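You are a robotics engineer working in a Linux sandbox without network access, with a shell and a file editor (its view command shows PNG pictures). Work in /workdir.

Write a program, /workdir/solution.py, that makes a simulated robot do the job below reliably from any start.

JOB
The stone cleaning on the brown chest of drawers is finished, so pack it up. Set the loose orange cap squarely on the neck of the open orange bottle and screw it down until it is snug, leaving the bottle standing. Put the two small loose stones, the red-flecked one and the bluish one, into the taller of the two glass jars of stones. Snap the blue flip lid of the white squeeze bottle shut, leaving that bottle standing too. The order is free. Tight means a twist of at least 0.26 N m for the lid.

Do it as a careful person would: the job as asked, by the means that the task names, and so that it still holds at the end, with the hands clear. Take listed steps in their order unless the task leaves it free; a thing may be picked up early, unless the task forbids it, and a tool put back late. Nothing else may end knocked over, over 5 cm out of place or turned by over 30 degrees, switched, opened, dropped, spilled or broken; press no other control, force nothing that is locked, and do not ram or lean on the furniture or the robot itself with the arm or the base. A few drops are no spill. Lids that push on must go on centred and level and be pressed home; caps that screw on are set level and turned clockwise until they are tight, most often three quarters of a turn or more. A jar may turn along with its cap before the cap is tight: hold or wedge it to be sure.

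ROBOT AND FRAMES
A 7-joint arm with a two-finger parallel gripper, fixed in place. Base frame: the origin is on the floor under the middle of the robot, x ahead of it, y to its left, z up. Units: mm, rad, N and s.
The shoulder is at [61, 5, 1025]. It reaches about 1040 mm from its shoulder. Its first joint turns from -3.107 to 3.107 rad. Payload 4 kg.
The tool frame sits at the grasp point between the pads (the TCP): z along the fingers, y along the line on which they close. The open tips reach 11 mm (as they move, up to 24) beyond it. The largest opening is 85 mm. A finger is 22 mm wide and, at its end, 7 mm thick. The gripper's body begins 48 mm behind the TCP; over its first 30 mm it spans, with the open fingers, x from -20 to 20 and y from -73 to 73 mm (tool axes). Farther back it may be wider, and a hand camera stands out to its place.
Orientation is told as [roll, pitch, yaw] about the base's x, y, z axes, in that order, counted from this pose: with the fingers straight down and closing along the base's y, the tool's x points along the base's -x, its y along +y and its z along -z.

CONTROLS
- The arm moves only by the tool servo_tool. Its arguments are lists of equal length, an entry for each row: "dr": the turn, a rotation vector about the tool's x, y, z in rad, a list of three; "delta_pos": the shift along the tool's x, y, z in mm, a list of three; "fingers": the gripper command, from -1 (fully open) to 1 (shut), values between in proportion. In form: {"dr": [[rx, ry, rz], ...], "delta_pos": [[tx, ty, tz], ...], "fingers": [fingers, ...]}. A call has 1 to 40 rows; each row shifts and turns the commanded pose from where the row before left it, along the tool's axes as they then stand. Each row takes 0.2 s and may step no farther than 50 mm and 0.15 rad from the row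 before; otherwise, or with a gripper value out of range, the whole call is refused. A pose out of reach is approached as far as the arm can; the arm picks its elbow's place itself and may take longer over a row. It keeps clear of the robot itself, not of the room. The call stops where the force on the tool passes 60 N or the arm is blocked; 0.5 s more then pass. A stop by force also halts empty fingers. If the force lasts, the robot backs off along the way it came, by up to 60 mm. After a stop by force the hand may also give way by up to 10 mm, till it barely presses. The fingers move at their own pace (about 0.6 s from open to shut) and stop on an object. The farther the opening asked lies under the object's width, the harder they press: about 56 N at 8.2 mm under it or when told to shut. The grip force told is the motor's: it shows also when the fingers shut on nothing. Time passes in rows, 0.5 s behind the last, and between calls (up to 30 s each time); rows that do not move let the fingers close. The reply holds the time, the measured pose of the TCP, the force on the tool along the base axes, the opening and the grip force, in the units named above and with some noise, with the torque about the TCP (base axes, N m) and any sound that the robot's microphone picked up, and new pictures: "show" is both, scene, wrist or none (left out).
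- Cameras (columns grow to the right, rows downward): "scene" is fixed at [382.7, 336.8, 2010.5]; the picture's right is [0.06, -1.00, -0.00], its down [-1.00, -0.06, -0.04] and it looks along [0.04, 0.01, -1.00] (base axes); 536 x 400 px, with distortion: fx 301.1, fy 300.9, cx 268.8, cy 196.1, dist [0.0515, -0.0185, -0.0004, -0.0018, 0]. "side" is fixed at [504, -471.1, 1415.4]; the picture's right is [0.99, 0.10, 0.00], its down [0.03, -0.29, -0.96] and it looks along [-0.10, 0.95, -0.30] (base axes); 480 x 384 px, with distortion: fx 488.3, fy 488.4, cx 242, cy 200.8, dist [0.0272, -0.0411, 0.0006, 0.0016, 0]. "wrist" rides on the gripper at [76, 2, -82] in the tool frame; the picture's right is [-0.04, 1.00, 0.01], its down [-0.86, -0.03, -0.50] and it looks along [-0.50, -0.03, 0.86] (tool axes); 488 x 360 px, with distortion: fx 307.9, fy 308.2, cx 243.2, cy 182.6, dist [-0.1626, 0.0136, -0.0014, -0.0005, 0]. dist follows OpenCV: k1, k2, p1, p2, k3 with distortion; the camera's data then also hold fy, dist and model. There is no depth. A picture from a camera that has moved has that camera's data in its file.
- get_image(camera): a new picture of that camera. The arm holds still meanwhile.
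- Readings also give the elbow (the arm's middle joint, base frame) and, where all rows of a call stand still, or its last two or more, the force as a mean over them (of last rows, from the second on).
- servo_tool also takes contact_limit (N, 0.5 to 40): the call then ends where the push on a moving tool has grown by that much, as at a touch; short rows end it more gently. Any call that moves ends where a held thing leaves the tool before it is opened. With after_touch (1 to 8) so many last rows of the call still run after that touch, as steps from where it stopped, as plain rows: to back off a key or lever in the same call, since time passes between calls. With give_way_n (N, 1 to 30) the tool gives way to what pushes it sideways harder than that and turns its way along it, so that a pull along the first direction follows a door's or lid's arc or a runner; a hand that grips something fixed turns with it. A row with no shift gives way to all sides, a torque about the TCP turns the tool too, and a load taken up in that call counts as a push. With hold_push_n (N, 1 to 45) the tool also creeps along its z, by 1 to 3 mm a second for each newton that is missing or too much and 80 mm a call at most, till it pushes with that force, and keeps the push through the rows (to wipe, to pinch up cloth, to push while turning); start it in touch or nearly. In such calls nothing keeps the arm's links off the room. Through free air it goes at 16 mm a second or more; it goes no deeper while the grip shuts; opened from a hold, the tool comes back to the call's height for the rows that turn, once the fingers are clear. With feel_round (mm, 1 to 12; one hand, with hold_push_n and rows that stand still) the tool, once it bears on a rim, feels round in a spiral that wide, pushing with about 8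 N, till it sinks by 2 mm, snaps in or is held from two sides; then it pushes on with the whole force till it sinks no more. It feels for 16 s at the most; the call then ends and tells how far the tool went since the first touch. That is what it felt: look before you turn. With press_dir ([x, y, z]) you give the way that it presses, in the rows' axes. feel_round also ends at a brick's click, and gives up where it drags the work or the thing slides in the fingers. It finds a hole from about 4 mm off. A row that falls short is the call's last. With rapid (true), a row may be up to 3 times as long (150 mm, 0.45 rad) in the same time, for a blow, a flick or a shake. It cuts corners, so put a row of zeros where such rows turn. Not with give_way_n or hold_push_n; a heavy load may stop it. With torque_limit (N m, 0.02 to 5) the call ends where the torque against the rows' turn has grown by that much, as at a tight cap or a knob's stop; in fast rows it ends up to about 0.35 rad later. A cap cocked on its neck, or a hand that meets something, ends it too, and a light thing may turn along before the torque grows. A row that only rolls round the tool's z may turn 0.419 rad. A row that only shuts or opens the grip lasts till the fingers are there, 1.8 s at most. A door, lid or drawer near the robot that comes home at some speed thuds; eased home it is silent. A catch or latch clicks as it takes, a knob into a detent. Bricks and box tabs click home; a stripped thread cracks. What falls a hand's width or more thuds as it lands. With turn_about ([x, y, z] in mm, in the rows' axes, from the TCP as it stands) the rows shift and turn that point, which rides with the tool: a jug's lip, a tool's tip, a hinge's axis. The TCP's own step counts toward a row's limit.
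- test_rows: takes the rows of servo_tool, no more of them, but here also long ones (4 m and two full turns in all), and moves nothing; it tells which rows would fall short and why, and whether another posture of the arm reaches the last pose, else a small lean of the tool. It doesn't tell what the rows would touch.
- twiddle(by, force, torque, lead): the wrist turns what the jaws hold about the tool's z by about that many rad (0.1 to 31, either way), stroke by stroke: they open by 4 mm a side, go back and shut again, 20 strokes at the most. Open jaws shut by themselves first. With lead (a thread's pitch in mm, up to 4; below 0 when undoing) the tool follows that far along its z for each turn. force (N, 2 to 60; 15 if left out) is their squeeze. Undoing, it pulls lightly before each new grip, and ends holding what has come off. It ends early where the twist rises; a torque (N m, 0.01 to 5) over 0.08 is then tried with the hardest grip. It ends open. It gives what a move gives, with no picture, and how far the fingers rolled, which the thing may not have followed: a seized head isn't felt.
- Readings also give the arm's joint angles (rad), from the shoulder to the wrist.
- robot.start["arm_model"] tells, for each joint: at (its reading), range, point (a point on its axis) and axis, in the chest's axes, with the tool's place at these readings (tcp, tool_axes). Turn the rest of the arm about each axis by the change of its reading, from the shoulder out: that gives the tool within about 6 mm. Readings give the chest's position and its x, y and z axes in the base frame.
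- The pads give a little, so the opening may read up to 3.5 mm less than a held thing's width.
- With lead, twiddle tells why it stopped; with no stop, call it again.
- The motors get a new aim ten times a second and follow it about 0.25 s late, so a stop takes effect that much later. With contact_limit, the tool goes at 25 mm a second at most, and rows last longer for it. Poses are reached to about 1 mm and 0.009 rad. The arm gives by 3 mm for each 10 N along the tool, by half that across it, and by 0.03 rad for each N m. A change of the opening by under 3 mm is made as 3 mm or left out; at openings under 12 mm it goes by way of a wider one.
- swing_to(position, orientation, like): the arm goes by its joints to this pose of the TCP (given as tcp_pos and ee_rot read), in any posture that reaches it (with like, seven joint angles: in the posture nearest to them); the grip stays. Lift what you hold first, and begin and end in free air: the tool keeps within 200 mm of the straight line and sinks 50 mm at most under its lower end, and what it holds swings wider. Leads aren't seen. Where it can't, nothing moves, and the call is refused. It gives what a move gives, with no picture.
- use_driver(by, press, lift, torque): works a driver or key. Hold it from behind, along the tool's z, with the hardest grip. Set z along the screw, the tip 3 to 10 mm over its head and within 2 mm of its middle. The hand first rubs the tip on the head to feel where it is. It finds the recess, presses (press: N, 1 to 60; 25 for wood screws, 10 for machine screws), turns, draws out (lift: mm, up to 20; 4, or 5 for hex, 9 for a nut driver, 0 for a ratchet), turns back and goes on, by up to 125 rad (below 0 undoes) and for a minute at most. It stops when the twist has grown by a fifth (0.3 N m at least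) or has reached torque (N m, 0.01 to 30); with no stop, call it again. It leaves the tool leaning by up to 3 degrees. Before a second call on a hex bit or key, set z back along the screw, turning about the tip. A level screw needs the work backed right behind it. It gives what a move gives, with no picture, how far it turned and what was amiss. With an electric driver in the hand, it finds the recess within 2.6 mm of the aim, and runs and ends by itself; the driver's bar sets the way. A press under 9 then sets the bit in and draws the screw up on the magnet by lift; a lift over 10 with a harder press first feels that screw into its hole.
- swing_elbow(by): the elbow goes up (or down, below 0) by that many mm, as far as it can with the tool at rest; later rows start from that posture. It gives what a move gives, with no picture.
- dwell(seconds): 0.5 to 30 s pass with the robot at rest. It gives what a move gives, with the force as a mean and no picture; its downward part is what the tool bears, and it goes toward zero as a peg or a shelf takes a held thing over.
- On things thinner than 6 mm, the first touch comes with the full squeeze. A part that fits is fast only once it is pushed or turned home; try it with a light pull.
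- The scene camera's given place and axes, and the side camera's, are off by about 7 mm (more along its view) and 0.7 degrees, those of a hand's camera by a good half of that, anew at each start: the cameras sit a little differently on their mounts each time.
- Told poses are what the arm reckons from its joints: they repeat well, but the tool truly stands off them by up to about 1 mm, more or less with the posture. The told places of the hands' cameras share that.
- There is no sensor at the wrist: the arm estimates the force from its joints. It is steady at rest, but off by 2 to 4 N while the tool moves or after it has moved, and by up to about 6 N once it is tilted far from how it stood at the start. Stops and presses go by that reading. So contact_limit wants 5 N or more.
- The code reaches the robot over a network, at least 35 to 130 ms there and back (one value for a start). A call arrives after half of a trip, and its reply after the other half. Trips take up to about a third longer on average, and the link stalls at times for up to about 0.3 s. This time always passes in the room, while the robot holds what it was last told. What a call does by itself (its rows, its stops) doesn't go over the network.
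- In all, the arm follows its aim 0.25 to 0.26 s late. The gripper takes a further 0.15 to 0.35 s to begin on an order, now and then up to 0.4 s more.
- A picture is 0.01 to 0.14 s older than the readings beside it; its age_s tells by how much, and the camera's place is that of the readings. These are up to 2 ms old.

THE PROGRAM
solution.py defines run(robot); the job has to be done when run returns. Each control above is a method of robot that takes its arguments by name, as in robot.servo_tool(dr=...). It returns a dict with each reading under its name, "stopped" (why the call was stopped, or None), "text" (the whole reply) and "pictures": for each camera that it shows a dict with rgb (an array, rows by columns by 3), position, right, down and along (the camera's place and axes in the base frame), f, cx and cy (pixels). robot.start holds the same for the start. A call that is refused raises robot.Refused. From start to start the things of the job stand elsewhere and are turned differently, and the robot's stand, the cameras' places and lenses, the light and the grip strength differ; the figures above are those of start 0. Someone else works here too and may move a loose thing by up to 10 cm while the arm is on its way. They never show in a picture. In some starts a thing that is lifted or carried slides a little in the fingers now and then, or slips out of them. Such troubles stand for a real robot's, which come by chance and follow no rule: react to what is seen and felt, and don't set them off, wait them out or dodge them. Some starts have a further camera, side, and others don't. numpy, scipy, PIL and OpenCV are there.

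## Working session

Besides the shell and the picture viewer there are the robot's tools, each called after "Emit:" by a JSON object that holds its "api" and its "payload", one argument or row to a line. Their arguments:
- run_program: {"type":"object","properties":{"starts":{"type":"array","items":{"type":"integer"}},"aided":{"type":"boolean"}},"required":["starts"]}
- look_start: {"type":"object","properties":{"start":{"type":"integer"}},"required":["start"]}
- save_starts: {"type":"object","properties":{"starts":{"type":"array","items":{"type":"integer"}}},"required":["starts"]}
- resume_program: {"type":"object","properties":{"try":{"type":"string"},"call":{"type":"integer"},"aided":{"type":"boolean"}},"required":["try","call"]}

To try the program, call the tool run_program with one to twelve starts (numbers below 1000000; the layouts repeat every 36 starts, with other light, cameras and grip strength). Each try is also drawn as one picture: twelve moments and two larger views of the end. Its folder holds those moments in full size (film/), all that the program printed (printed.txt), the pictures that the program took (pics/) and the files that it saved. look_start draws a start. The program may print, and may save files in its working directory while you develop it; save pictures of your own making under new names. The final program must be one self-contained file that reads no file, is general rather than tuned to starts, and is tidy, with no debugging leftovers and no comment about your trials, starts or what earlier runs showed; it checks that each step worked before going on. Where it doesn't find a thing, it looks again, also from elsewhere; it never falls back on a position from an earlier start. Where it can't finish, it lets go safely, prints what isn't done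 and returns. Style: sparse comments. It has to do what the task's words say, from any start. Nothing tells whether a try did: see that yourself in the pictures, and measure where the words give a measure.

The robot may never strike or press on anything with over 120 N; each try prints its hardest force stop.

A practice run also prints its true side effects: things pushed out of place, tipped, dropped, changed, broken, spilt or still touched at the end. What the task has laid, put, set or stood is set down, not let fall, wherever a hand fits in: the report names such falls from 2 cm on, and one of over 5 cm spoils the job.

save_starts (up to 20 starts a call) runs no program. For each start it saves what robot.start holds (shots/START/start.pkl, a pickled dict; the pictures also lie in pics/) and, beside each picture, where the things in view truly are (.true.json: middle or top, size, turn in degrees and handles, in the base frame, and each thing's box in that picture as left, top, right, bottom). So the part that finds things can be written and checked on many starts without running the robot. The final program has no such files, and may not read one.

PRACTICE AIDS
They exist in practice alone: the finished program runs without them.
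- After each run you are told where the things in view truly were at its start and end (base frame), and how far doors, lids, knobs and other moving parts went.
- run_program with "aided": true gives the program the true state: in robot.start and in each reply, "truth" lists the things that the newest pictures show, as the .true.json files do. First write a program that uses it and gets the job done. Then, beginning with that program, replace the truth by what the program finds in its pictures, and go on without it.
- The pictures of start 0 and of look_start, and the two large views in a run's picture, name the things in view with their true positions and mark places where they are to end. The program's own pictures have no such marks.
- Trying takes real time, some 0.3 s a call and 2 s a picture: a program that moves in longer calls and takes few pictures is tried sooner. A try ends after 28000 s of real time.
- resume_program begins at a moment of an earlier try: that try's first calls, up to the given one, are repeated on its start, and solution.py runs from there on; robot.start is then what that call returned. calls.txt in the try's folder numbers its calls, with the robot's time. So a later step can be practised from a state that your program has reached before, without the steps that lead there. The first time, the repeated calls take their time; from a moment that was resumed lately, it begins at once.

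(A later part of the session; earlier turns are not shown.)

Emit:
{"api": "run_program", "payload": {
  "starts": [20,21,22,23,24,25,26,27,28,29]
}}

```text
start 20: the program ran to its end; ended at 474 s after 274 calls; force stops 0; side effects: none; picture: runs/036_start20/film.png
truly, at the start (base frame, mm): cleaner bottle middle [161.0, 558.0, 879.0], turned 65.0 degrees; jasper stone middle [93.0, 443.0, 772.0], turned 142.0 degrees; tall jar middle [51.0, 607.0, 873.0], turned -32.0 degrees; sodalite stone middle [22.0, 459.0, 771.0], turned -145.0 degrees; cream cleanser flip lid middle [373.0, 813.0, 966.0], turned to 117.2 degrees (shut 0.0, open 150.0); wooden urn middle [-93.0, 404.0, 849.0], turned -20.0 degrees; sock rabbit middle [-85.0, 523.0, 878.0], turned 21.0 degrees; field stone middle [50.0, 606.0, 911.0], turned 89.0 degrees; field stone middle [55.0, 608.0, 885.0], turned 125.0 degrees; field stone middle [49.0, 608.0, 858.0], turned 38.0 degrees
truly, at the end (base frame, mm): cleaner bottle middle [164.0, 554.0, 879.0], turned 62.0 degrees; jasper stone middle [42.0, 646.0, 776.0], turned 12.0 degrees; tall jar middle [53.0, 606.0, 873.0], turned -31.0 degrees; sodalite stone middle [61.0, 569.0, 775.0], turned 157.0 degrees; cream cleanser flip lid middle [349.0, 793.0, 955.0], turned to -0.0 degrees (shut 0.0, open 150.0); cream cleanser middle [350.0, 793.0, 856.0], turned -51.0 degrees; field stone middle [193.0, 705.0, 858.0], turned -110.0 degrees; lid middle [164.0, 554.0, 989.0], turned 115.0 degrees; field stone middle [195.0, 704.0, 832.0], turned 23.0 degrees; short jar middle [195.0, 703.0, 842.0], turned 2.0 degrees; field stone middle [197.0, 702.0, 805.0], turned -158.0 degrees; baseball glove middle [447.0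, 944.0, 834.0], turned -51.0 degrees; field stone middle [195.0, 702.0, 779.0], turned 28.0 degrees; mounted sketch middle [72.0, 778.0, 904.0], turned 42.0 degrees; model car middle [253.0, 911.0, 772.0], turned -51.0 degrees; field stone middle [50.0, 606.0, 911.0], turned 90.0 degrees
truly, parts that move: cream cleanser flip lid turns from 0 (shut) to 150 (open) degrees: 117.2 at the start, -0 to 117.2 on the way, -0 at the end; corner chest top drawer slides from 0 (shut) to 285 (open) mm: 0 at the start, 0 to 0 on the way, 0 at the end
orange cap: done
red-flecked stone: done
bluish stone: done
flip lid: done

start 21: the program ran to its end; ended at 704 s after 325 calls; force stops 0; side effects: none; picture: runs/036_start21/film.png
truly, at the start (base frame, mm): cleaner bottle middle [311.0, 331.0, 897.0], turned -104.0 degrees; jasper stone middle [304.0, 537.0, 788.0], turned -137.0 degrees; tall jar middle [501.0, 315.0, 891.0], turned -173.0 degrees; sodalite stone middle [382.0, 423.0, 788.0], turned 61.0 degrees; cream cleanser flip lid middle [421.0, -75.0, 997.0], turned to 114.6 degrees (shut 0.0, open 150.0); field stone middle [502.0, 317.0, 930.0], turned -52.0 degrees; field stone middle [499.0, 312.0, 903.0], turned -16.0 degrees; field stone middle [477.0, 132.0, 876.0], turned 73.0 degrees; field stone middle [503.0, 316.0, 876.0], turned -103.0 degrees; field stone middle [476.0, 133.0, 849.0], turned -154.0 degrees; short jar middle [476.0, 134.0, 860.0], turned -176.0 degrees; mounted sketch middle [619.0, 193.0, 931.0], turned -97.0 degrees; field stone middle [496.0, 314.0, 849.0], turned -165.0 degrees; field stone middle [474.0, 135.0, 822.0], turned 24.0 degrees; field stone middle [500.0, 314.0, 822.0], turned -177.0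 degrees; field stone middle [476.0, 136.0, 795.0], turned -149.0 degrees
truly, at the end (base frame, mm): cleaner bottle middle [311.0, 331.0, 897.0], turned -108.0 degrees; jasper stone middle [517.0, 315.0, 954.0], turned 78.0 degrees; tall jar middle [501.0, 315.0, 891.0], turned -173.0 degrees; sodalite stone middle [478.0, 348.0, 793.0], turned -130.0 degrees; cream cleanser flip lid middle [422.0, -44.0, 984.0], turned to -0.0 degrees (shut 0.0, open 150.0); cream cleanser middle [422.0, -44.0, 878.0], turned 179.0 degrees; field stone middle [477.0, 132.0, 876.0], turned 73.0 degrees; field stone middle [476.0, 133.0, 849.0], turned -154.0 degrees; short jar middle [476.0, 134.0, 860.0], turned -176.0 degrees; baseball glove middle [474.0, -218.0, 852.0], turned 179.0 degrees; field stone middle [474.0, 135.0, 822.0], turned 24.0 degrees; model car middle [576.0, -47.0, 790.0], turned 179.0 degrees; field stone middle [476.0, 136.0, 795.0], turned -149.0 degrees; mounted sketch middle [619.0, 193.0, 931.0], turned -97.0 degrees; lid middle [311.0, 331.0, 1009.0], turned 53.0 degrees; field stone middle [503.0, 317.0, 930.0], turned -52.0 degrees
truly, parts that move: cream cleanser flip lid turns from 0 (shut) to 150 (open) degrees: 114.6 at the start, -0 to 114.6 on the way, -0 at the end; corner chest top drawer slides from 0 (shut) to 289 (open) mm: 0 at the start, 0 to 0 on the way, 0 at the end; piano key c eight slides from 0 (shut) to 10 (open) mm: -0 at the start, -0 to -0 on the way, -0 at the end; piano key b seven slides from 0 (shut) to 10 (open) mm: -0 at the start, -0 to -0 on the way, -0 at the end; piano key a sharp seven slides from 0 (shut) to 10 (open) mm: -0 at the start, -0 to -0 on the way, -0 at the end
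red-flecked stone: the tall jar is no longer where it was seen
orange cap: done
red-flecked stone: done
bluish stone: done
flip lid: done

start 22: the program ran to its end; ended at 499 s after 266 calls; force stops 0; side effects: none; picture: runs/036_start22/film.png
truly, at the start (base frame, mm): cleaner bottle middle [344.0, 126.0, 977.0], turned 92.0 degrees; jasper stone middle [318.0, 246.0, 856.0], turned -140.0 degrees; tall jar middle [541.0, 279.0, 970.0], turned 177.0 degrees; sodalite stone middle [420.0, 322.0, 856.0], turned -65.0 degrees; cream cleanser flip lid middle [509.0, -175.0, 1091.0], turned to 133.8 degrees (shut 0.0, open 150.0); field stone middle [577.0, 2.0, 953.0], turned 68.0 degrees; field stone middle [576.0, 3.0, 924.0], turned -159.0 degrees; short jar middle [576.0, 5.0, 935.0], turned 180.0 degrees; field stone middle [543.0, 281.0, 1013.0], turned -61.0 degrees; field stone middle [538.0, 276.0, 983.0], turned -26.0 degrees; field stone middle [574.0, 6.0, 894.0], turned 20.0 degrees; mounted sketch middle [680.0, 169.0, 993.0], turned -87.0 degrees; cream cleanser middle [504.0, -134.0, 961.0], turned -173.0 degrees; field stone middle [544.0, 279.0, 953.0], turned -113.0 degrees; field stone middle [576.0, 6.0, 864.0], turned -154.0 degrees; lid middle [397.0, 26.0, 858.0], turned -167.0 degrees
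truly, at the end (base frame, mm): cleaner bottle middle [345.0, 123.0, 977.0], turned 94.0 degrees; jasper stone middle [499.0, 296.0, 866.0], turned -64.0 degrees; tall jar middle [541.0, 279.0, 970.0], turned 177.0 degrees; sodalite stone middle [553.0, 283.0, 1039.0], turned 155.0 degrees; cream cleanser flip lid middle [504.0, -134.0, 1082.0], turned to -0.0 degrees (shut 0.0, open 150.0); cream cleanser middle [504.0, -134.0, 961.0], turned -173.0 degrees; field stone middle [577.0, 2.0, 953.0], turned 68.0 degrees; lid middle [345.0, 123.0, 1100.0], turned 70.0 degrees; field stone middle [576.0, 3.0, 924.0], turned -159.0 degrees; short jar middle [576.0, 5.0, 935.0], turned 180.0 degrees; field stone middle [574.0, 6.0, 894.0], turned 20.0 degrees; baseball glove middle [587.0, -317.0, 927.0], turned -173.0 degrees; field stone middle [576.0, 6.0, 864.0], turned -154.0 degrees; model car middle [673.0, -114.0, 857.0], turned -173.0 degrees; mounted sketch middle [680.0, 169.0, 993.0], turned -87.0 degrees; field stone middle [543.0, 282.0, 1013.0], turned -61.0 degrees
truly, parts that move: cream cleanser flip lid turns from 0 (shut) to 150 (open) degrees: 133.8 at the start, -0 to 133.8 on the way, -0 at the end; corner chest top drawer slides from 0 (shut) to 319 (open) mm: 0 at the start, 0 to 0 on the way, 0 at the end
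orange cap: done
red-flecked stone: done
bluish stone: done
flip lid: done

start 23: the program ran to its end; ended at 477 s after 256 calls; force stops 0; side effects: none; picture: runs/036_start23/film.png
truly, at the start (base frame, mm): cleaner bottle middle [618.0, 302.0, 865.0], turned -163.0 degrees; jasper stone middle [373.0, 310.0, 758.0], turned 123.0 degrees; tall jar middle [489.0, 450.0, 859.0], turned -79.0 degrees; sodalite stone middle [480.0, 320.0, 758.0], turned -122.0 degrees; cream cleanser flip lid middle [869.0, 423.0, 951.0], turned to 146.2 degrees (shut 0.0, open 150.0)
truly, at the end (base frame, mm): cleaner bottle middle [612.0, 305.0, 865.0], turned -169.0 degrees; jasper stone middle [459.0, 427.0, 759.0], turned 134.0 degrees; tall jar middle [489.0, 450.0, 859.0], turned -79.0 degrees; sodalite stone middle [497.0, 452.0, 919.0], turned -14.0 degrees; cream cleanser flip lid middle [832.0, 423.0, 947.0], turned to -0.0 degrees (shut 0.0, open 150.0); lid middle [612.0, 305.0, 973.0], turned 117.0 degrees; cream cleanser middle [832.0, 423.0, 845.0], turned -89.0 degrees; field stone middle [752.0, 495.0, 844.0], turned -177.0 degrees; field stone middle [752.0, 493.0, 818.0], turned -44.0 degrees; short jar middle [750.0, 493.0, 828.0], turned -65.0 degrees; field stone middle [750.0, 491.0, 791.0], turned 135.0 degrees; field stone middle [749.0, 493.0, 765.0], turned -39.0 degrees; mounted sketch middle [609.0, 580.0, 881.0], turned 12.0 degrees; baseball glove middle [1001.0, 479.0, 823.0], turned -89.0 degrees; field stone middle [488.0, 451.0, 896.0], turned 42.0 degrees; model car middle [830.0, 573.0, 760.0], turned -89.0 degrees
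truly, parts that move: cream cleanser flip lid turns from 0 (shut) to 150 (open) degrees: 146.2 at the start, -0 to 146.2 on the way, -0 at the end; corner chest top drawer slides from 0 (shut) to 282 (open) mm: 0 at the start, 0 to 0 on the way, 0 at the end; piano key c eight slides from 0 (shut) to 9 (open) mm: -0 at the start, -0 to -0 on the way, -0 at the end
orange cap: done
red-flecked stone: done
bluish stone: done
flip lid: done

start 24: the program ran to its end; ended at 510 s after 267 calls; force stops 0; side effects: none; picture: runs/036_start24/film.png
truly, at the start (base frame, mm): cleaner bottle middle [301.0, 268.0, 894.0], turned 151.0 degrees; jasper stone middle [260.0, 643.0, 786.0], turned -4.0 degrees; tall jar middle [456.0, 434.0, 888.0], turned 178.0 degrees; sodalite stone middle [272.0, 461.0, 785.0], turned 49.0 degrees; cream cleanser flip lid middle [441.0, 34.0, 995.0], turned to 121.0 degrees (shut 0.0, open 150.0); cream cleanser middle [438.0, 67.0, 877.0], turned -175.0 degrees; field stone middle [493.0, 237.0, 873.0], turned 118.0 degrees; field stone middle [492.0, 237.0, 846.0], turned -109.0 degrees; short jar middle [491.0, 238.0, 857.0], turned -131.0 degrees; baseball glove middle [508.0, -100.0, 854.0], turned -175.0 degrees; field stone middle [489.0, 237.0, 820.0], turned 69.0 degrees; lid middle [397.0, 213.0, 787.0], turned -177.0 degrees
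truly, at the end (base frame, mm): cleaner bottle middle [294.0, 265.0, 895.0], turned 155.0 degrees; jasper stone middle [484.0, 463.0, 792.0], turned 114.0 degrees; tall jar middle [456.0, 434.0, 888.0], turned 178.0 degrees; sodalite stone middle [425.0, 406.0, 854.0], turned 114.0 degrees; cream cleanser flip lid middle [438.0, 67.0, 983.0], turned to -0.0 degrees (shut 0.0, open 150.0); cream cleanser middle [438.0, 67.0, 877.0], turned -175.0 degrees; lid middle [294.0, 265.0, 1005.0], turned -171.0 degrees; field stone middle [493.0, 237.0, 873.0], turned 118.0 degrees; field stone middle [492.0, 237.0, 846.0], turned -109.0 degrees; short jar middle [491.0, 238.0, 857.0], turned -131.0 degrees; baseball glove middle [508.0, -100.0, 854.0], turned -175.0 degrees; field stone middle [489.0, 237.0, 820.0], turned 69.0 degrees; field stone middle [490.0, 239.0, 793.0], turned -105.0 degrees; model car middle [591.0, 80.0, 786.0], turned -175.0 degrees; mounted sketch middle [605.0, 311.0, 930.0], turned -81.0 degrees; field stone middle [458.0, 436.0, 927.0], turned -60.0 degrees
truly, parts that move: cream cleanser flip lid turns from 0 (shut) to 150 (open) degrees: 121 at the start, -0 to 121 on the way, -0 at the end; corner chest top drawer slides from 0 (shut) to 288 (open) mm: 0 at the start, 0 to 0 on the way, 0 at the end; piano key c eight slides from 0 (shut) to 10 (open) mm: -0 at the start, -0 to -0 on the way, -0 at the end; piano key b seven slides from 0 (shut) to 10 (open) mm: -0 at the start, -0 to -0 on the way, -0 at the end; piano key a sharp seven slides from 0 (shut) to 10 (open) mm: -0 at the start, -0 to -0 on the way, -0 at the end; piano key a seven slides from 0 (shut) to 10 (open) mm: -0 at the start, -0 to -0 on the way, -0 at the end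; piano key g sharp seven slides from 0 (shut) to 10 (open) mm: -0 at the start, -0 to -0 on the way, -0 at the end
orange cap: done
red-flecked stone: done
bluish stone: done
flip lid: done

start 25: the program ran to its end; ended at 502 s after 265 calls; force stops 0; side effects: none; picture: runs/036_start25/film.png
truly, at the start (base frame, mm): cleaner bottle middle [566.0, 125.0, 970.0], turned -144.0 degrees; jasper stone middle [786.0, 197.0, 851.0], turned 162.0 degrees; tall jar middle [759.0, 48.0, 963.0], turned 123.0 degrees; sodalite stone middle [679.0, 292.0, 851.0], turned 167.0 degrees; cream cleanser flip lid middle [414.0, -242.0, 1056.0], turned to 135.7 degrees (shut 0.0, open 150.0); cream cleanser middle [438.0, -213.0, 941.0], turned 140.0 degrees; lid middle [514.0, -37.0, 852.0], turned 135.0 degrees; field stone middle [584.0, -205.0, 947.0], turned 57.0 degrees
truly, at the end (base frame, mm): cleaner bottle middle [566.0, 126.0, 970.0], turned -144.0 degrees; jasper stone middle [708.0, 48.0, 916.0], turned 89.0 degrees; tall jar middle [757.0, 48.0, 963.0], turned 124.0 degrees; sodalite stone middle [718.0, 69.0, 856.0], turned -80.0 degrees; cream cleanser flip lid middle [438.0, -213.0, 1048.0], turned to -0.0 degrees (shut 0.0, open 150.0); cream cleanser middle [438.0, -213.0, 941.0], turned 140.0 degrees; field stone middle [584.0, -205.0, 947.0], turned 57.0 degrees; field stone middle [583.0, -203.0, 918.0], turned -169.0 degrees; short jar middle [583.0, -202.0, 929.0], turned 169.0 degrees; field stone middle [582.0, -201.0, 888.0], turned 9.0 degrees; baseball glove middle [361.0, -397.0, 918.0], turned 140.0 degrees; field stone middle [584.0, -200.0, 859.0], turned -165.0 degrees; lid middle [566.0, 126.0,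 1091.0], turned 44.0 degrees; model car middle [566.0, -322.0, 852.0], turned 140.0 degrees; mounted sketch middle [768.0, -149.0, 997.0], turned -136.0 degrees; field stone middle [761.0, 47.0, 1006.0], turned -113.0 degrees
truly, parts that move: cream cleanser flip lid turns from 0 (shut) to 150 (open) degrees: 135.7 at the start, -0 to 135.7 on the way, -0 at the end; corner chest top drawer slides from 0 (shut) to 315 (open) mm: 0 at the start, 0 to 0 on the way, 0 at the end; piano key c eight slides from 0 (shut) to 11 (open) mm: -0 at the start, -0 to -0 on the way, -0 at the end
orange cap: done
red-flecked stone: done
bluish stone: done
flip lid: done

start 26: the program ran to its end; ended at 1465 s after 685 calls; force stops 0; side effects: none; picture: runs/036_start26/film.png
truly, at the start (base frame, mm): cleaner bottle middle [330.0, 187.0, 841.0], turned -6.0 degrees; jasper stone middle [325.0, 364.0, 737.0], turned -28.0 degrees; tall jar middle [476.0, 322.0, 836.0], turned -160.0 degrees; sodalite stone middle [341.0, 288.0, 737.0], turned 3.0 degrees; cream cleanser flip lid middle [430.0, -63.0, 920.0], turned to 135.2 degrees (shut 0.0, open 150.0); field stone middle [476.0, 324.0, 873.0], turned -38.0 degrees; field stone middle [443.0, 73.0, 821.0], turned 25.0 degrees; field stone middle [474.0, 319.0, 847.0], turned -3.0 degrees; field stone middle [442.0, 75.0, 795.0], turned 158.0 degrees; short jar middle [444.0, 76.0, 806.0], turned 136.0 degrees; field stone middle [478.0, 323.0, 821.0], turned -90.0 degrees; mounted sketch middle [583.0, 221.0, 861.0], turned -105.0 degrees; cream cleanser middle [428.0, -30.0, 818.0], turned -177.0 degrees; field stone middle [443.0, 78.0, 770.0], turned -24.0 degrees; field stone middle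 [471.0, 320.0, 795.0], turned -152.0 degrees; lid middle [349.0, 35.0, 738.0], turned 177.0 degrees
truly, at the end (base frame, mm): cleaner bottle middle [320.0, 220.0, 842.0], turned -17.0 degrees; jasper stone middle [451.0, 293.0, 749.0], turned -62.0 degrees; tall jar middle [476.0, 322.0, 836.0], turned -160.0 degrees; sodalite stone middle [487.0, 284.0, 741.0], turned 37.0 degrees; cream cleanser flip lid middle [428.0, -30.0, 913.0], turned to -0.0 degrees (shut 0.0, open 150.0); lid middle [320.0, 220.0, 948.0], turned 146.0 degrees; field stone middle [443.0, 73.0, 821.0], turned 25.0 degrees; field stone middle [478.0, 332.0, 873.0], turned -42.0 degrees; field stone middle [476.0, 321.0, 847.0], turned -3.0 degrees; field stone middle [442.0, 75.0, 795.0], turned 158.0 degrees; short jar middle [444.0, 76.0, 806.0], turned 136.0 degrees; field stone middle [478.0, 325.0, 821.0], turned -90.0 degrees; field stone middle [443.0, 78.0, 770.0], turned -24.0 degrees; mounted sketch middle [583.0, 221.0, 861.0], turned -105.0 degrees; field stone middle [472.0, 322.0, 795.0], turned -151.0 degrees; cream cleanser middle [428.0, -30.0, 818.0], turned -177.0 degrees
truly, parts that move: cream cleanser flip lid turns from 0 (shut) to 150 (open) degrees: 135.2 at the start, -0 to 135.2 on the way, -0 at the end; piano key c eight slides from 0 (shut) to 9 (open) mm: -0 at the start, -0 to -0 on the way, -0 at the end; corner chest top drawer slides from 0 (shut) to 276 (open) mm: 0 at the start, 0 to 0 on the way, 0 at the end; piano key b seven slides from 0 (shut) to 9 (open) mm: -0 at the start, -0 to -0 on the way, -0 at the end; piano key a sharp seven slides from 0 (shut) to 9 (open) mm: -0 at the start, -0 to -0 on the way, -0 at the end
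orange cap: the hand fell short
orange cap: the hand stopped in row 5: the force on the tool changed by as much as was asked; the commanded pose now lies on the row's line, as far along as the tool got
orange cap: the bottle's open mouth was not found
orange cap: the bottle's open mouth was not found
orange cap: the bottle's open mouth was not found
orange cap: the bottle's open mouth was not found
orange cap: NOT done
red-flecked stone: done
bluish stone: done
flip lid: done

start 27: the program ran to its end; ended at 447 s after 236 calls; force stops 0; side effects: none; picture: runs/036_start27/film.png
truly, at the start (base frame, mm): cleaner bottle middle [409.0, 308.0, 879.0], turned -118.0 degrees; jasper stone middle [326.0, 329.0, 771.0], turned 160.0 degrees; tall jar middle [380.0, 450.0, 872.0], turned -99.0 degrees; sodalite stone middle [237.0, 392.0, 771.0], turned 139.0 degrees; cream cleanser flip lid middle [785.0, 346.0, 973.0], turned to 150.0 degrees (shut 0.0, open 150.0); field stone middle [378.0, 451.0, 911.0], turned 22.0 degrees; field stone middle [382.0, 447.0, 884.0], turned 58.0 degrees; wooden urn middle [158.0, 340.0, 853.0], turned -103.0 degrees; field stone middle [380.0, 452.0, 858.0], turned -29.0 degrees; sock rabbit middle [190.0, 472.0, 886.0], turned -17.0 degrees; field stone middle [379.0, 445.0, 831.0], turned -91.0 degrees; field stone middle [381.0, 449.0, 805.0], turned -103.0 degrees
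truly, at the end (base frame, mm): cleaner bottle middle [406.0, 308.0, 879.0], turned -118.0 degrees; jasper stone middle [405.0, 415.0, 830.0], turned 179.0 degrees; tall jar middle [380.0, 450.0, 872.0], turned -99.0 degrees; sodalite stone middle [353.0, 484.0, 777.0], turned 36.0 degrees; cream cleanser flip lid middle [745.0, 349.0, 970.0], turned to -0.0 degrees (shut 0.0, open 150.0); cream cleanser middle [746.0, 349.0, 863.0], turned -94.0 degrees; field stone middle [661.0, 407.0, 858.0], turned -152.0 degrees; field stone middle [661.0, 406.0, 831.0], turned -19.0 degrees; short jar middle [660.0, 404.0, 842.0], turned -41.0 degrees; field stone middle [661.0, 403.0, 805.0], turned 159.0 degrees; field stone middle [659.0, 404.0, 778.0], turned -14.0 degrees; baseball glove middle [919.0, 391.0, 839.0], turned -94.0 degrees; lid middle [406.0, 308.0, 988.0], turned -73.0 degrees; model car middle [757.0, 500.0, 773.0], turned -94.0 degrees; mounted sketch middle [515.0, 531.0, 908.0], turned -22.0 degrees; field stone middle [378.0, 452.0, 911.0], turned 22.0 degrees
truly, parts that move: cream cleanser flip lid turns from 0 (shut) to 150 (open) degrees: 150 at the start, -0 to 150 on the way, -0 at the end; window bolt slides from 0 (shut) to 33 (open) mm: 0 at the start, 0 to 0 on the way, 0 at the end; corner chest top drawer slides from 0 (shut) to 284 (open) mm: 0 at the start, 0 to 0 on the way, 0 at the end; piano key c eight slides from 0 (shut) to 9 (open) mm: -0 at the start, -0 to -0 on the way, -0 at the end
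orange cap: done
red-flecked stone: done
bluish stone: done
flip lid: done

start 28: the program ran to its end; ended at 461 s after 236 calls; force stops 0; side effects: none; picture: runs/036_start28/film.png
truly, at the start (base frame, mm): cleaner bottle middle [391.0, 190.0, 987.0], turned 3.0 degrees; jasper stone middle [395.0, 462.0, 866.0], turned -16.0 degrees; tall jar middle [587.0, 194.0, 980.0], turned -169.0 degrees; sodalite stone middle [390.0, 379.0, 865.0], turned -37.0 degrees; cream cleanser flip lid middle [493.0, -212.0, 1081.0], turned to 107.0 degrees (shut 0.0, open 150.0); field stone middle [588.0, 196.0, 1024.0], turned -47.0 degrees; field stone middle [585.0, 190.0, 994.0], turned -12.0 degrees; field stone middle [589.0, 195.0, 964.0], turned -99.0 degrees; field stone middle [581.0, 192.0, 934.0], turned -160.0 degrees; field stone middle [575.0, -82.0, 964.0], turned 26.0 degrees; field stone middle [586.0, 192.0, 904.0], turned -173.0 degrees; field stone middle [575.0, -81.0, 934.0], turned 159.0 degrees; short jar middle [576.0, -80.0, 946.0], turned 138.0 degrees; lid middle [429.0, -5.0, 867.0], turned -179.0 degrees; field stone middle [575.0, -78.0, 904.0], turned -22.0 degrees; mounted sketch middle [733.0, 42.0, 1004.0], turned -94.0 degrees
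truly, at the end (base frame, mm): cleaner bottle middle [391.0, 189.0, 987.0], turned 1.0 degrees; jasper stone middle [545.0, 204.0, 870.0], turned -83.0 degrees; tall jar middle [587.0, 194.0, 980.0], turned -169.0 degrees; sodalite stone middle [627.0, 212.0, 871.0], turned -111.0 degrees; cream cleanser flip lid middle [495.0, -182.0, 1066.0], turned to -0.0 degrees (shut 0.0, open 150.0); cream cleanser middle [495.0, -182.0, 958.0], turned 176.0 degrees; field stone middle [575.0, -82.0, 964.0], turned 26.0 degrees; field stone middle [575.0, -81.0, 934.0], turned 159.0 degrees; short jar middle [576.0, -80.0, 946.0], turned 138.0 degrees; field stone middle [575.0, -78.0, 904.0], turned -22.0 degrees; baseball glove middle [543.0, -379.0, 939.0], turned 176.0 degrees; field stone middle [577.0, -79.0, 874.0], turned 164.0 degrees; model car middle [666.0, -196.0, 871.0], turned 176.0 degrees; lid middle [391.0, 189.0, 1111.0], turned 76.0 degrees; mounted sketch middle [733.0, 42.0, 1004.0], turned -94.0 degrees; field stone middle [589.0, 195.0, 1024.0], turned -47.0 degrees
truly, parts that move: cream cleanser flip lid turns from 0 (shut) to 150 (open) degrees: 107 at the start, -0 to 107 on the way, -0 at the end; corner chest top drawer slides from 0 (shut) to 322 (open) mm: 0 at the start, 0 to 0 on the way, 0 at the end; piano key c eight slides from 0 (shut) to 11 (open) mm: -0 at the start, -0 to -0 on the way, -0 at the end; piano key b seven slides from 0 (shut) to 11 (open) mm: -0 at the start, -0 to -0 on the way, -0 at the end; piano key a sharp seven slides from 0 (shut) to 11 (open) mm: -0 at the start, -0 to -0 on the way, -0 at the end; piano key a seven slides from 0 (shut) to 11 (open) mm: -0 at the start, -0 to -0 on the way, -0 at the end
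orange cap: done
red-flecked stone: done
bluish stone: done
flip lid: done

start 29: the program ran to its end; ended at 1660 s after 845 calls; force stops 0; side effects: none; picture: runs/036_start29/film.png
truly, at the start (base frame, mm): cleaner bottle middle [277.0, -572.0, 995.0], turned -33.0 degrees; jasper stone middle [336.0, -424.0, 874.0], turned -157.0 degrees; tall jar middle [426.0, -461.0, 988.0], turned -171.0 degrees; sodalite stone middle [242.0, -165.0, 873.0], turned -154.0 degrees; cream cleanser flip lid middle [330.0, -869.0, 1082.0], turned to 121.5 degrees (shut 0.0, open 150.0); wooden urn middle [364.0, -219.0, 961.0], turned 155.0 degrees; piano key c eight middle [342.0, 75.0, 823.0], slid to -0.0 (shut 0.0, open 11.0); piano key a sharp seven middle [375.0, 111.0, 834.0], slid to -0.0 (shut 0.0, open 11.0); piano key b seven middle [339.0, 99.0, 823.0], slid to -0.0 (shut 0.0, open 11.0); piano key g sharp seven middle [377.0, 136.0, 834.0], slid to -0.0 (shut 0.0, open 11.0); piano key a seven middle [333.0, 127.0, 823.0], slid to -0.0 (shut 0.0, open 11.0); piano key f sharp seven middle [379.0, 161.0, 834.0], slid to -0.0 (shut 0.0, open 11.0); sock rabbit middle [529.0, -295.0, 990.0], turned -69.0 degrees; piano key g seven middle [335.0, 152.0, 823.0], slid to -0.0 (shut 0.0, open 11.0); piano key f seven middle [345.0, 178.0, 823.0], slid to -0.0 (shut 0.0, open 11.0); piano key d sharp seven middle [383.0, 211.0, 834.0], slid to -0.0 (shut 0.0, open 11.0)
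truly, at the end (base frame, mm): cleaner bottle middle [280.0, -549.0, 995.0], turned -12.0 degrees; jasper stone middle [460.0, -432.0, 875.0], turned -96.0 degrees; tall jar middle [426.0, -461.0, 988.0], turned -171.0 degrees; sodalite stone middle [242.0, -165.0, 873.0], turned -154.0 degrees; cream cleanser flip lid middle [333.0, -835.0, 1071.0], turned to -0.0 degrees (shut 0.0, open 150.0); wooden urn middle [364.0, -219.0, 961.0], turned 155.0 degrees; field stone middle [424.0, -459.0, 1031.0], turned -51.0 degrees; lid middle [280.0, -549.0, 1118.0], turned -63.0 degrees; field stone middle [423.0, -465.0, 1001.0], turned -13.0 degrees; field stone middle [426.0, -461.0, 971.0], turned -100.0 degrees; field stone middle [420.0, -463.0, 941.0], turned -162.0 degrees; sock rabbit middle [529.0, -295.0, 990.0], turned -69.0 degrees; field stone middle [425.0, -463.0, 911.0], turned -175.0 degrees; field stone middle [427.0, -462.0, 882.0], turned 52.0 degrees
truly, parts that move: cream cleanser flip lid turns from 0 (shut) to 150 (open) degrees: 121.5 at the start, -0 to 121.5 on the way, -0 at the end; piano key c eight slides from 0 (shut) to 11 (open) mm: -0 at the start, -0 to -0 on the way, -0 at the end; piano key a sharp seven slides from 0 (shut) to 11 (open) mm: -0 at the start, -0 to -0 on the way, -0 at the end; piano key b seven slides from 0 (shut) to 11 (open) mm: -0 at the start, -0 to -0 on the way, -0 at the end; piano key g sharp seven slides from 0 (shut) to 11 (open) mm: -0 at the start, -0 to -0 on the way, -0 at the end; piano key a seven slides from 0 (shut) to 11 (open) mm: -0 at the start, -0 to -0 on the way, -0 at the end; piano key f sharp seven slides from 0 (shut) to 11 (open) mm: -0 at the start, -0 to -0 on the way, -0 at the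 end; piano key g seven slides from 0 (shut) to 11 (open) mm: -0 at the start, -0 to -0 on the way, -0 at the end
orange cap: the fingers lost the cap
orange cap: the bottle's open mouth was not found
orange cap: the bottle's open mouth was not found
bluish stone: the hand has no room at it
bluish stone: the hand has no room at it
bluish stone: the hand has no room at it
orange cap: the bottle's open mouth was not found
orange cap: the bottle's open mouth was not found
orange cap: the hand has no room at the bottle
bluish stone: too few pictures
bluish stone: the hand has no room at it
bluish stone: the hand has no room at it
orange cap: NOT done
red-flecked stone: done
bluish stone: NOT done
flip lid: done
```

View /workdir/runs/036_start26/film.png

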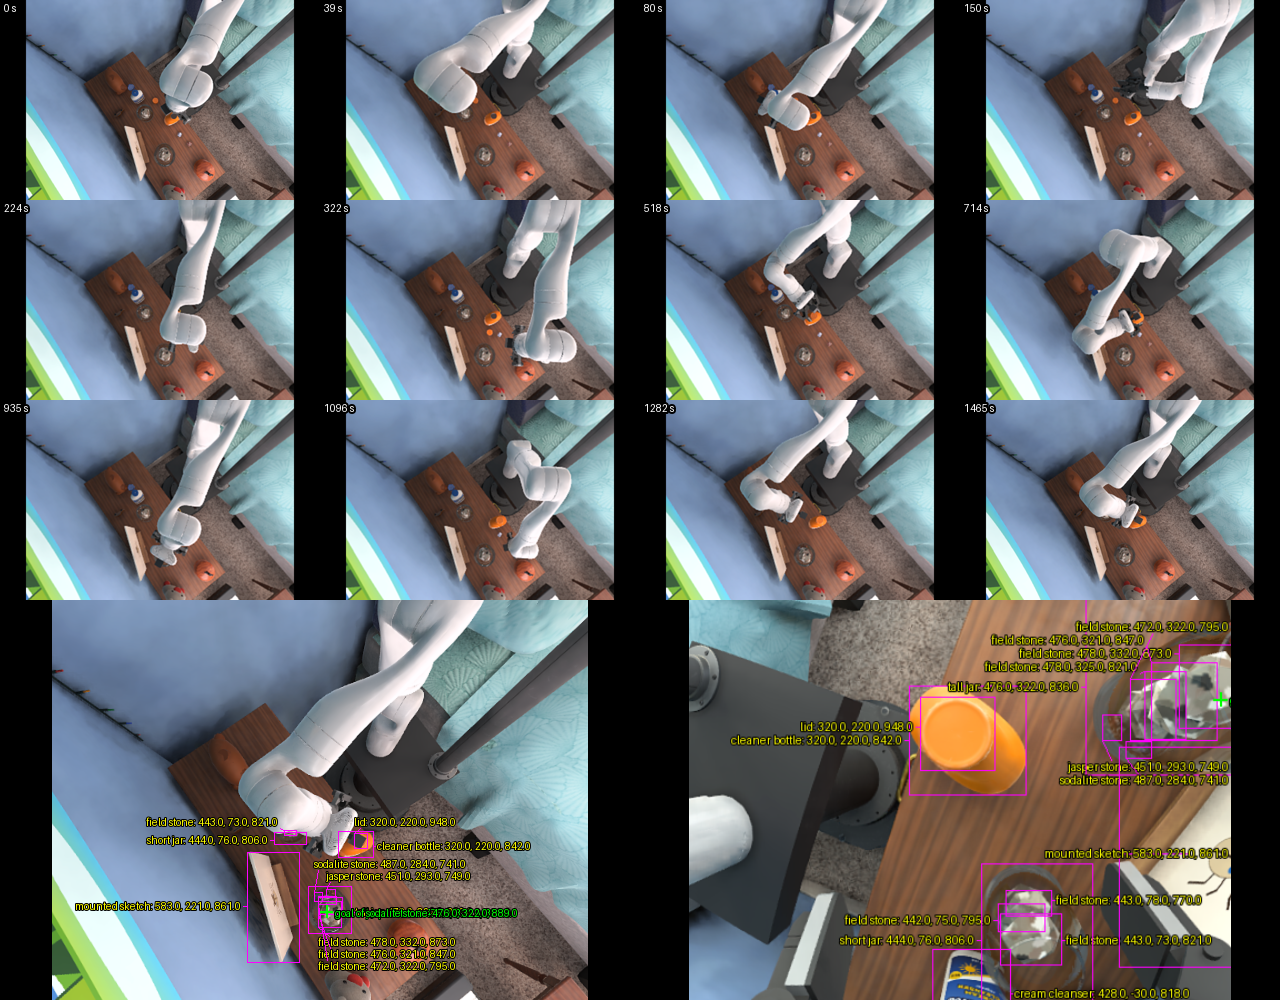

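View /workdir/runs/036_start29/film.png

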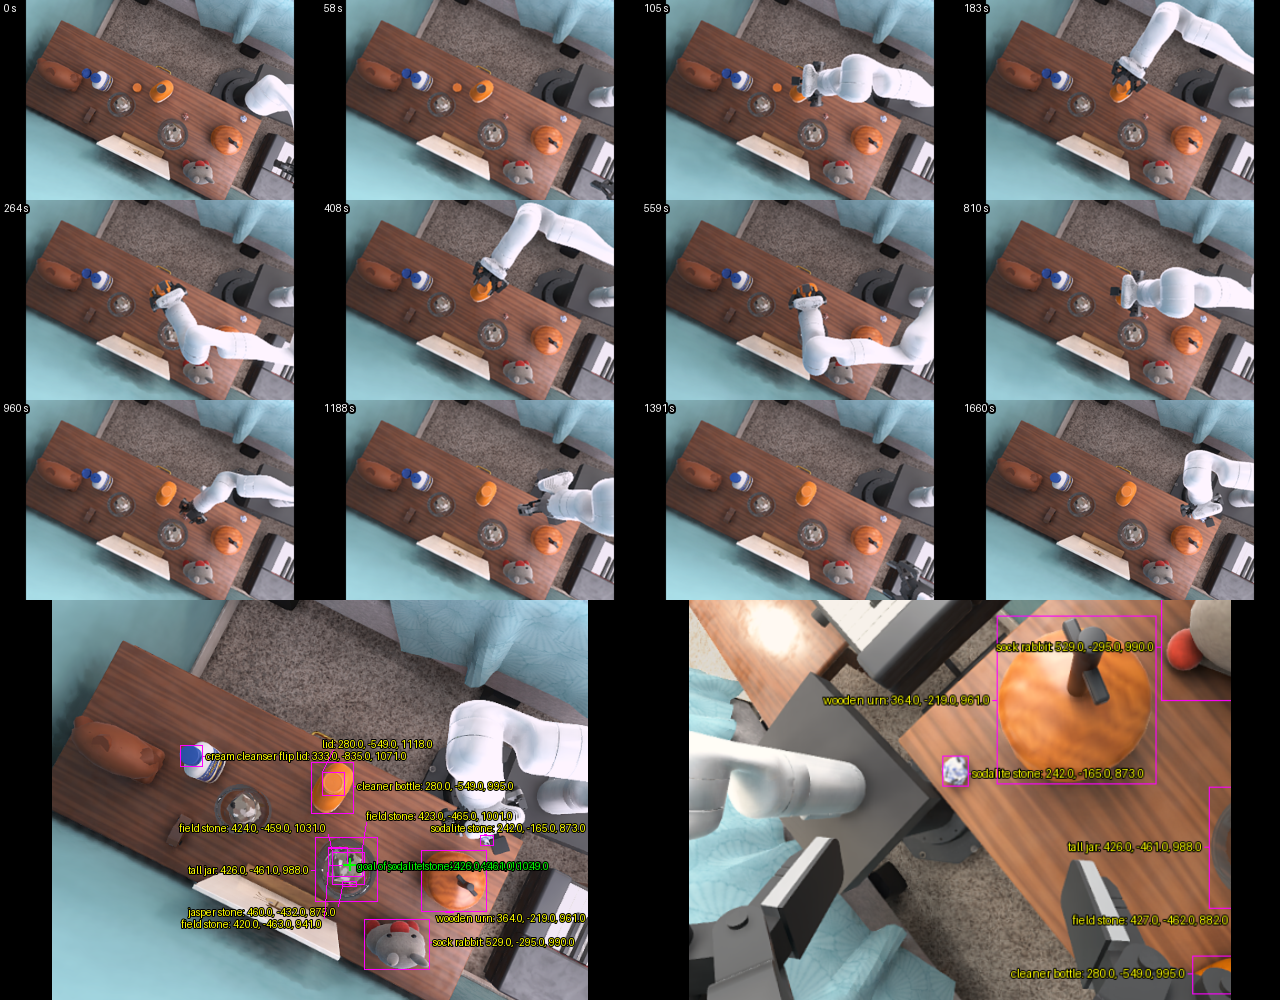

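```bash
cd /workdir && cp -r src src_036 && cp solution.py clean_036.py && ls runs/036_start26 && head -30 runs/036_start26/calls.txt && ls runs/036_start26/pics | wc -l && cat lib.py && cat src/x_log.py
```

```text
calls.txt
film
film.png
pics
printed.txt
solution.py
1 1.2 s servo_tool
2 4.2 s swing_to
3 6.7 s servo_tool
4 7.5 s servo_tool
5 14.1 s servo_tool
6 16.1 s swing_to
7 16.9 s servo_tool
8 19.6 s servo_tool
9 20.4 s servo_tool
10 23.9 s servo_tool
11 24.7 s servo_tool
12 27.3 s servo_tool
13 33.0 s servo_tool
14 35.1 s swing_to
15 35.9 s servo_tool
16 39.5 s servo_tool
17 40.2 s servo_tool
18 49.0 s servo_tool
19 50.3 s servo_tool
20 54.4 s swing_to
21 55.2 s servo_tool
22 56.9 s servo_tool
23 57.7 s servo_tool
24 60.6 s servo_tool
25 61.4 s servo_tool
26 64.3 s servo_tool
27 65.1 s servo_tool
28 67.7 s servo_tool
29 68.4 s servo_tool
30 70.4 s servo_tool
312
import pickle,glob,sys,time,os
for f in sorted(glob.glob('/workdir/src/[0-9]*.py')): exec(compile(open(f).read(),f,'exec'))
from mont import montage
np.set_printoptions(precision=1,suppress=True,linewidth=200)
def load(d):
    L=pickle.load(open(d+'/log.pkl','rb'))
    class R: start=L[0][3]
    arm=Arm(R); V=[]; T={}; S=[]
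    for n,tag,k,o in L:
        if 'tcp_pos' in o: arm.read(o)
        for t in o.get('truth') or []: T[t['name']]=t
        for c,p in o['pictures'].items():
            v=View(p); v.width=arm.width; v.tag=tag; v.T=dict(T); v.pose=arm.pose
            if c=='wrist': v.mask_fingers(*arm.pose,arm.width); V.append(v)
            if c=='scene': S.append(v)
    return arm,V,S,T
def runs(p): return sorted(glob.glob(f'/workdir/runs/{p}*'),key=lambda d:(d.split('_start')[0],int(d.split('start')[-1])))
def bgr(v): return v.rgb[...,::-1].copy()
def draw(im,v,P,c=(0,255,0),sc=1,off=(0,0)):
    for p in v.project(np.reshape(P,(-1,3))): cv2.circle(im,tuple(np.round((p-off+.5)*sc-.5).astype(int)),0 if sc<2 else 1,c,-1)
def loadc(d):
    arm,V,S,T=load(d)
    f=d+'/mount.npy'; f='/workdir/cache/'+d.split('/')[-1]+'.npy'; os.makedirs('/workdir/cache',exist_ok=True)
    if not os.path.exists(f):
        c=Calibration()
        for v in V[1:30]: c.add(v)
        c.solve(); np.save(f,c.mount)
    m=np.load(f)
    for v in V: v.correct(m); v.usable[:]=True; v.mask_fingers(*v.pose,v.width)
    return arm,V,S,T
def prep(d):
    arm,V,S,T=loadc(d); z0=T['tall jar']['foot_top_z'][0]
    top=rough_top(S[0],arm.shoulder)
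    top=Top(S[0].on_level(S[0].project(top.grid(10.).reshape(-1,3)),z0),z0,arm.shoulder)
    sv=[v for v in V if v.tag in('first','survey')]
    for v in V: classify(v,top)
    top=exact_top(sv,top,arm.shoulder)
    return arm,V,sv,T,top
def tbox(t,g=0,k=1):
    s=np.array(t['size'])/2*k+g
    return np.array(t['centre'])+box_points([(-a,a) for a in s],30)@rot(UP*np.radians(t['yaw'])).T
def scene(d):
    arm,V,sv,T,top=prep(d); f='cache/S3'+d.split('/')[-1]
    if not os.path.exists(f):
        S=Scene(sv,top); pickle.dump({k:v for k,v in S.__dict__.items() if k!='views'},open(f,'wb'))
    S=Scene.__new__(Scene); S.__dict__=pickle.load(open(f,'rb')); S.views=sv
    j=Job.__new__(Job); j.arm=arm; j.top=top; j.scene=S; j.done=[]; j.first_drop=None
    return j,V,T
def loadt(d):
    arm,V,S,T=loadc(d); z0=T['tall jar']['foot_top_z'][0]
    top=rough_top(S[0],arm.shoulder)
    return arm,V,T,Top(S[0].on_level(S[0].project(top.grid(10.).reshape(-1,3)),z0),z0,arm.shoulder)
def loadpics(d,start):
    "views of a clean run, by call number"
    import json
    class R: pass
    R.start=start; arm=Arm(R); V={}
    for f in sorted(glob.glob(d+'/pics/*_wrist.png'))[1:]:
        p=json.load(open(f[:-3]+'json')); p['rgb']=cv2.imread(f)[...,::-1]; v=View(p)
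        ax=v.axes@arm.camera_axes.T; v.pose=v.eye-ax@arm.camera_at,ax; v.mask_fingers(*v.pose,85)
        V[int(f.split('/')[-1].split('_')[0])]=v
    return arm,V
import pickle, builtins
_f=open('out.txt','w')
def print(*a,**k):
    builtins.print(*a,file=_f,flush=True,**k)
    if str(a[0])[0] not in "#@" and not str(a[0]).endswith(": done"): builtins.print(str(a[0])[:90],*a[1:])
np.set_printoptions(precision=2,suppress=True,linewidth=200)
LOG=[]; TRUTH={}; TAG=['']
class Spy:
    def __init__(s,r):
        s._r=r; s.start=r.start; s.Refused=r.Refused; s._note('start',{},r.start)
    def _note(s,n,k,o):
        LOG.append((n,TAG[0],k,o))
        for t in o.get('truth') or []: TRUTH[t['name']]=t
    def __getattr__(s,n):
        def f(**k):
            o=getattr(s._r,n)(**k); s._note(n,k,o); return o
        return f
_run=run
def run(robot):
    try: _run(Spy(robot))
    except Exception:
        import traceback; print(traceback.format_exc()); builtins.print('EXCEPTION')
    finally: pickle.dump(LOG,open('log.pkl','wb'))
TN={RED_STONE:'jasper stone',BLUE_STONE:'sodalite stone',CAP:'lid',BOTTLE:'cleaner bottle',JAR:'tall jar',LID:'cream cleanser flip lid'}
def dev(f):
    def g(*a):
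        if TRUTH:
            try: f(*a)
            except KeyError as e: print('dev?',e)
    return g
def _c(n): return np.array(TRUTH[TN[n]]['centre'])
@dev
def dev_scene(j):
    s=j.scene
    print('@ z',j.top.z-TRUTH['tall jar']['foot_top_z'][0],j.top.half.round(),{n[:3]:int(norm((p[:3]-_c(n))[:2])) for n,p in [*s.small.items(),(BOTTLE,s.mouth),(LID,s.lid)]+[(JAR,p) for p in s.jars[:1]] if p is not None})
@dev
def dev_err(n,p): print('@ err',n[:8],p[:2]-_c(n)[:2])
@dev
def dev_held(j,n,foot):
    j.robot.get_image(camera='wrist'); t=TRUTH[TN[n]]
    print('@ held',(_c(n)-j.arm.position)@j.arm.axes-foot,t['tilt'],j.arm.width)
@dev
def dev_jar(j,n):
    a=_c(n); o=j.robot.get_image(camera='wrist'); t=TRUTH['tall jar']; rim=at_height(t['centre'],t['foot_top_z'][1]-.268*t['size'][2]); R=rot(UP*np.radians(t['yaw']+122))
    F=[f for f in o['truth'] if f['name']=='field stone' and norm((f['centre']-rim)[:2])<50]
    print('@ JAR k%.2f'%(t['size'][2]/225),((a-rim)@R).round(),'to',[((_c(k)-rim)@R).round() for k in (RED_STONE,BLUE_STONE) if k==n or k in j.done],'stack',[(*((f['centre']-rim)@R).round().astype(int).tolist()[:2],f['tilt']) for f in sorted(F,key=lambda f:-f['centre'][2])])
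B0=[]
def dev_turn(j,total):
    B0.append(TRUTH['cleaner bottle']['yaw']); a=j.arm
    j.robot.get_image(camera='wrist'); b=TRUTH['cleaner bottle']; d=np.degrees(wrap(np.radians(B0[0]-b['yaw']))); m=-a.moment@a.axes[:,2]
    print('%d:%d%s'%(np.degrees(total),m*100,'/%d'%d if abs(d)>.5 else ''),end=' ')
    return abs(d)>14 or m>.8
@dev
def dev_bottle(j):
    j.robot.get_image(camera='wrist'); b=TRUTH['cleaner bottle']; c=TRUTH['lid']
    print('@ bottle',b['centre'],b['yaw'],b['tilt'],'cap',c['centre'],c['yaw'],c['tilt'])
@dev
def dev_lid(j):
    j.robot.get_image(camera='wrist'); b=TRUTH['cream cleanser']
    print('@ lid',TRUTH[TN[LID]]['now'],b['centre'],b['yaw'],b['tilt'])
TW=[]
def dev_twist(s,twist,push):
    a=s.arm
    if push: TW.append('%d:%d(%d)'%(a.force[2],100*a.moment_about(s.cap())[2],norm(s.side_push()-np.mean(s.biases,0))))
    else: print('# tw',*TW,'=',twist,'crept %.1f'%s.crept(),'lag %d'%(rotvec(a.axes@a.aim[1].T)[2]*1000)); TW.clear()
LAGS=[]
def dev_lag(g): LAGS.append(round(np.degrees(g)))
```

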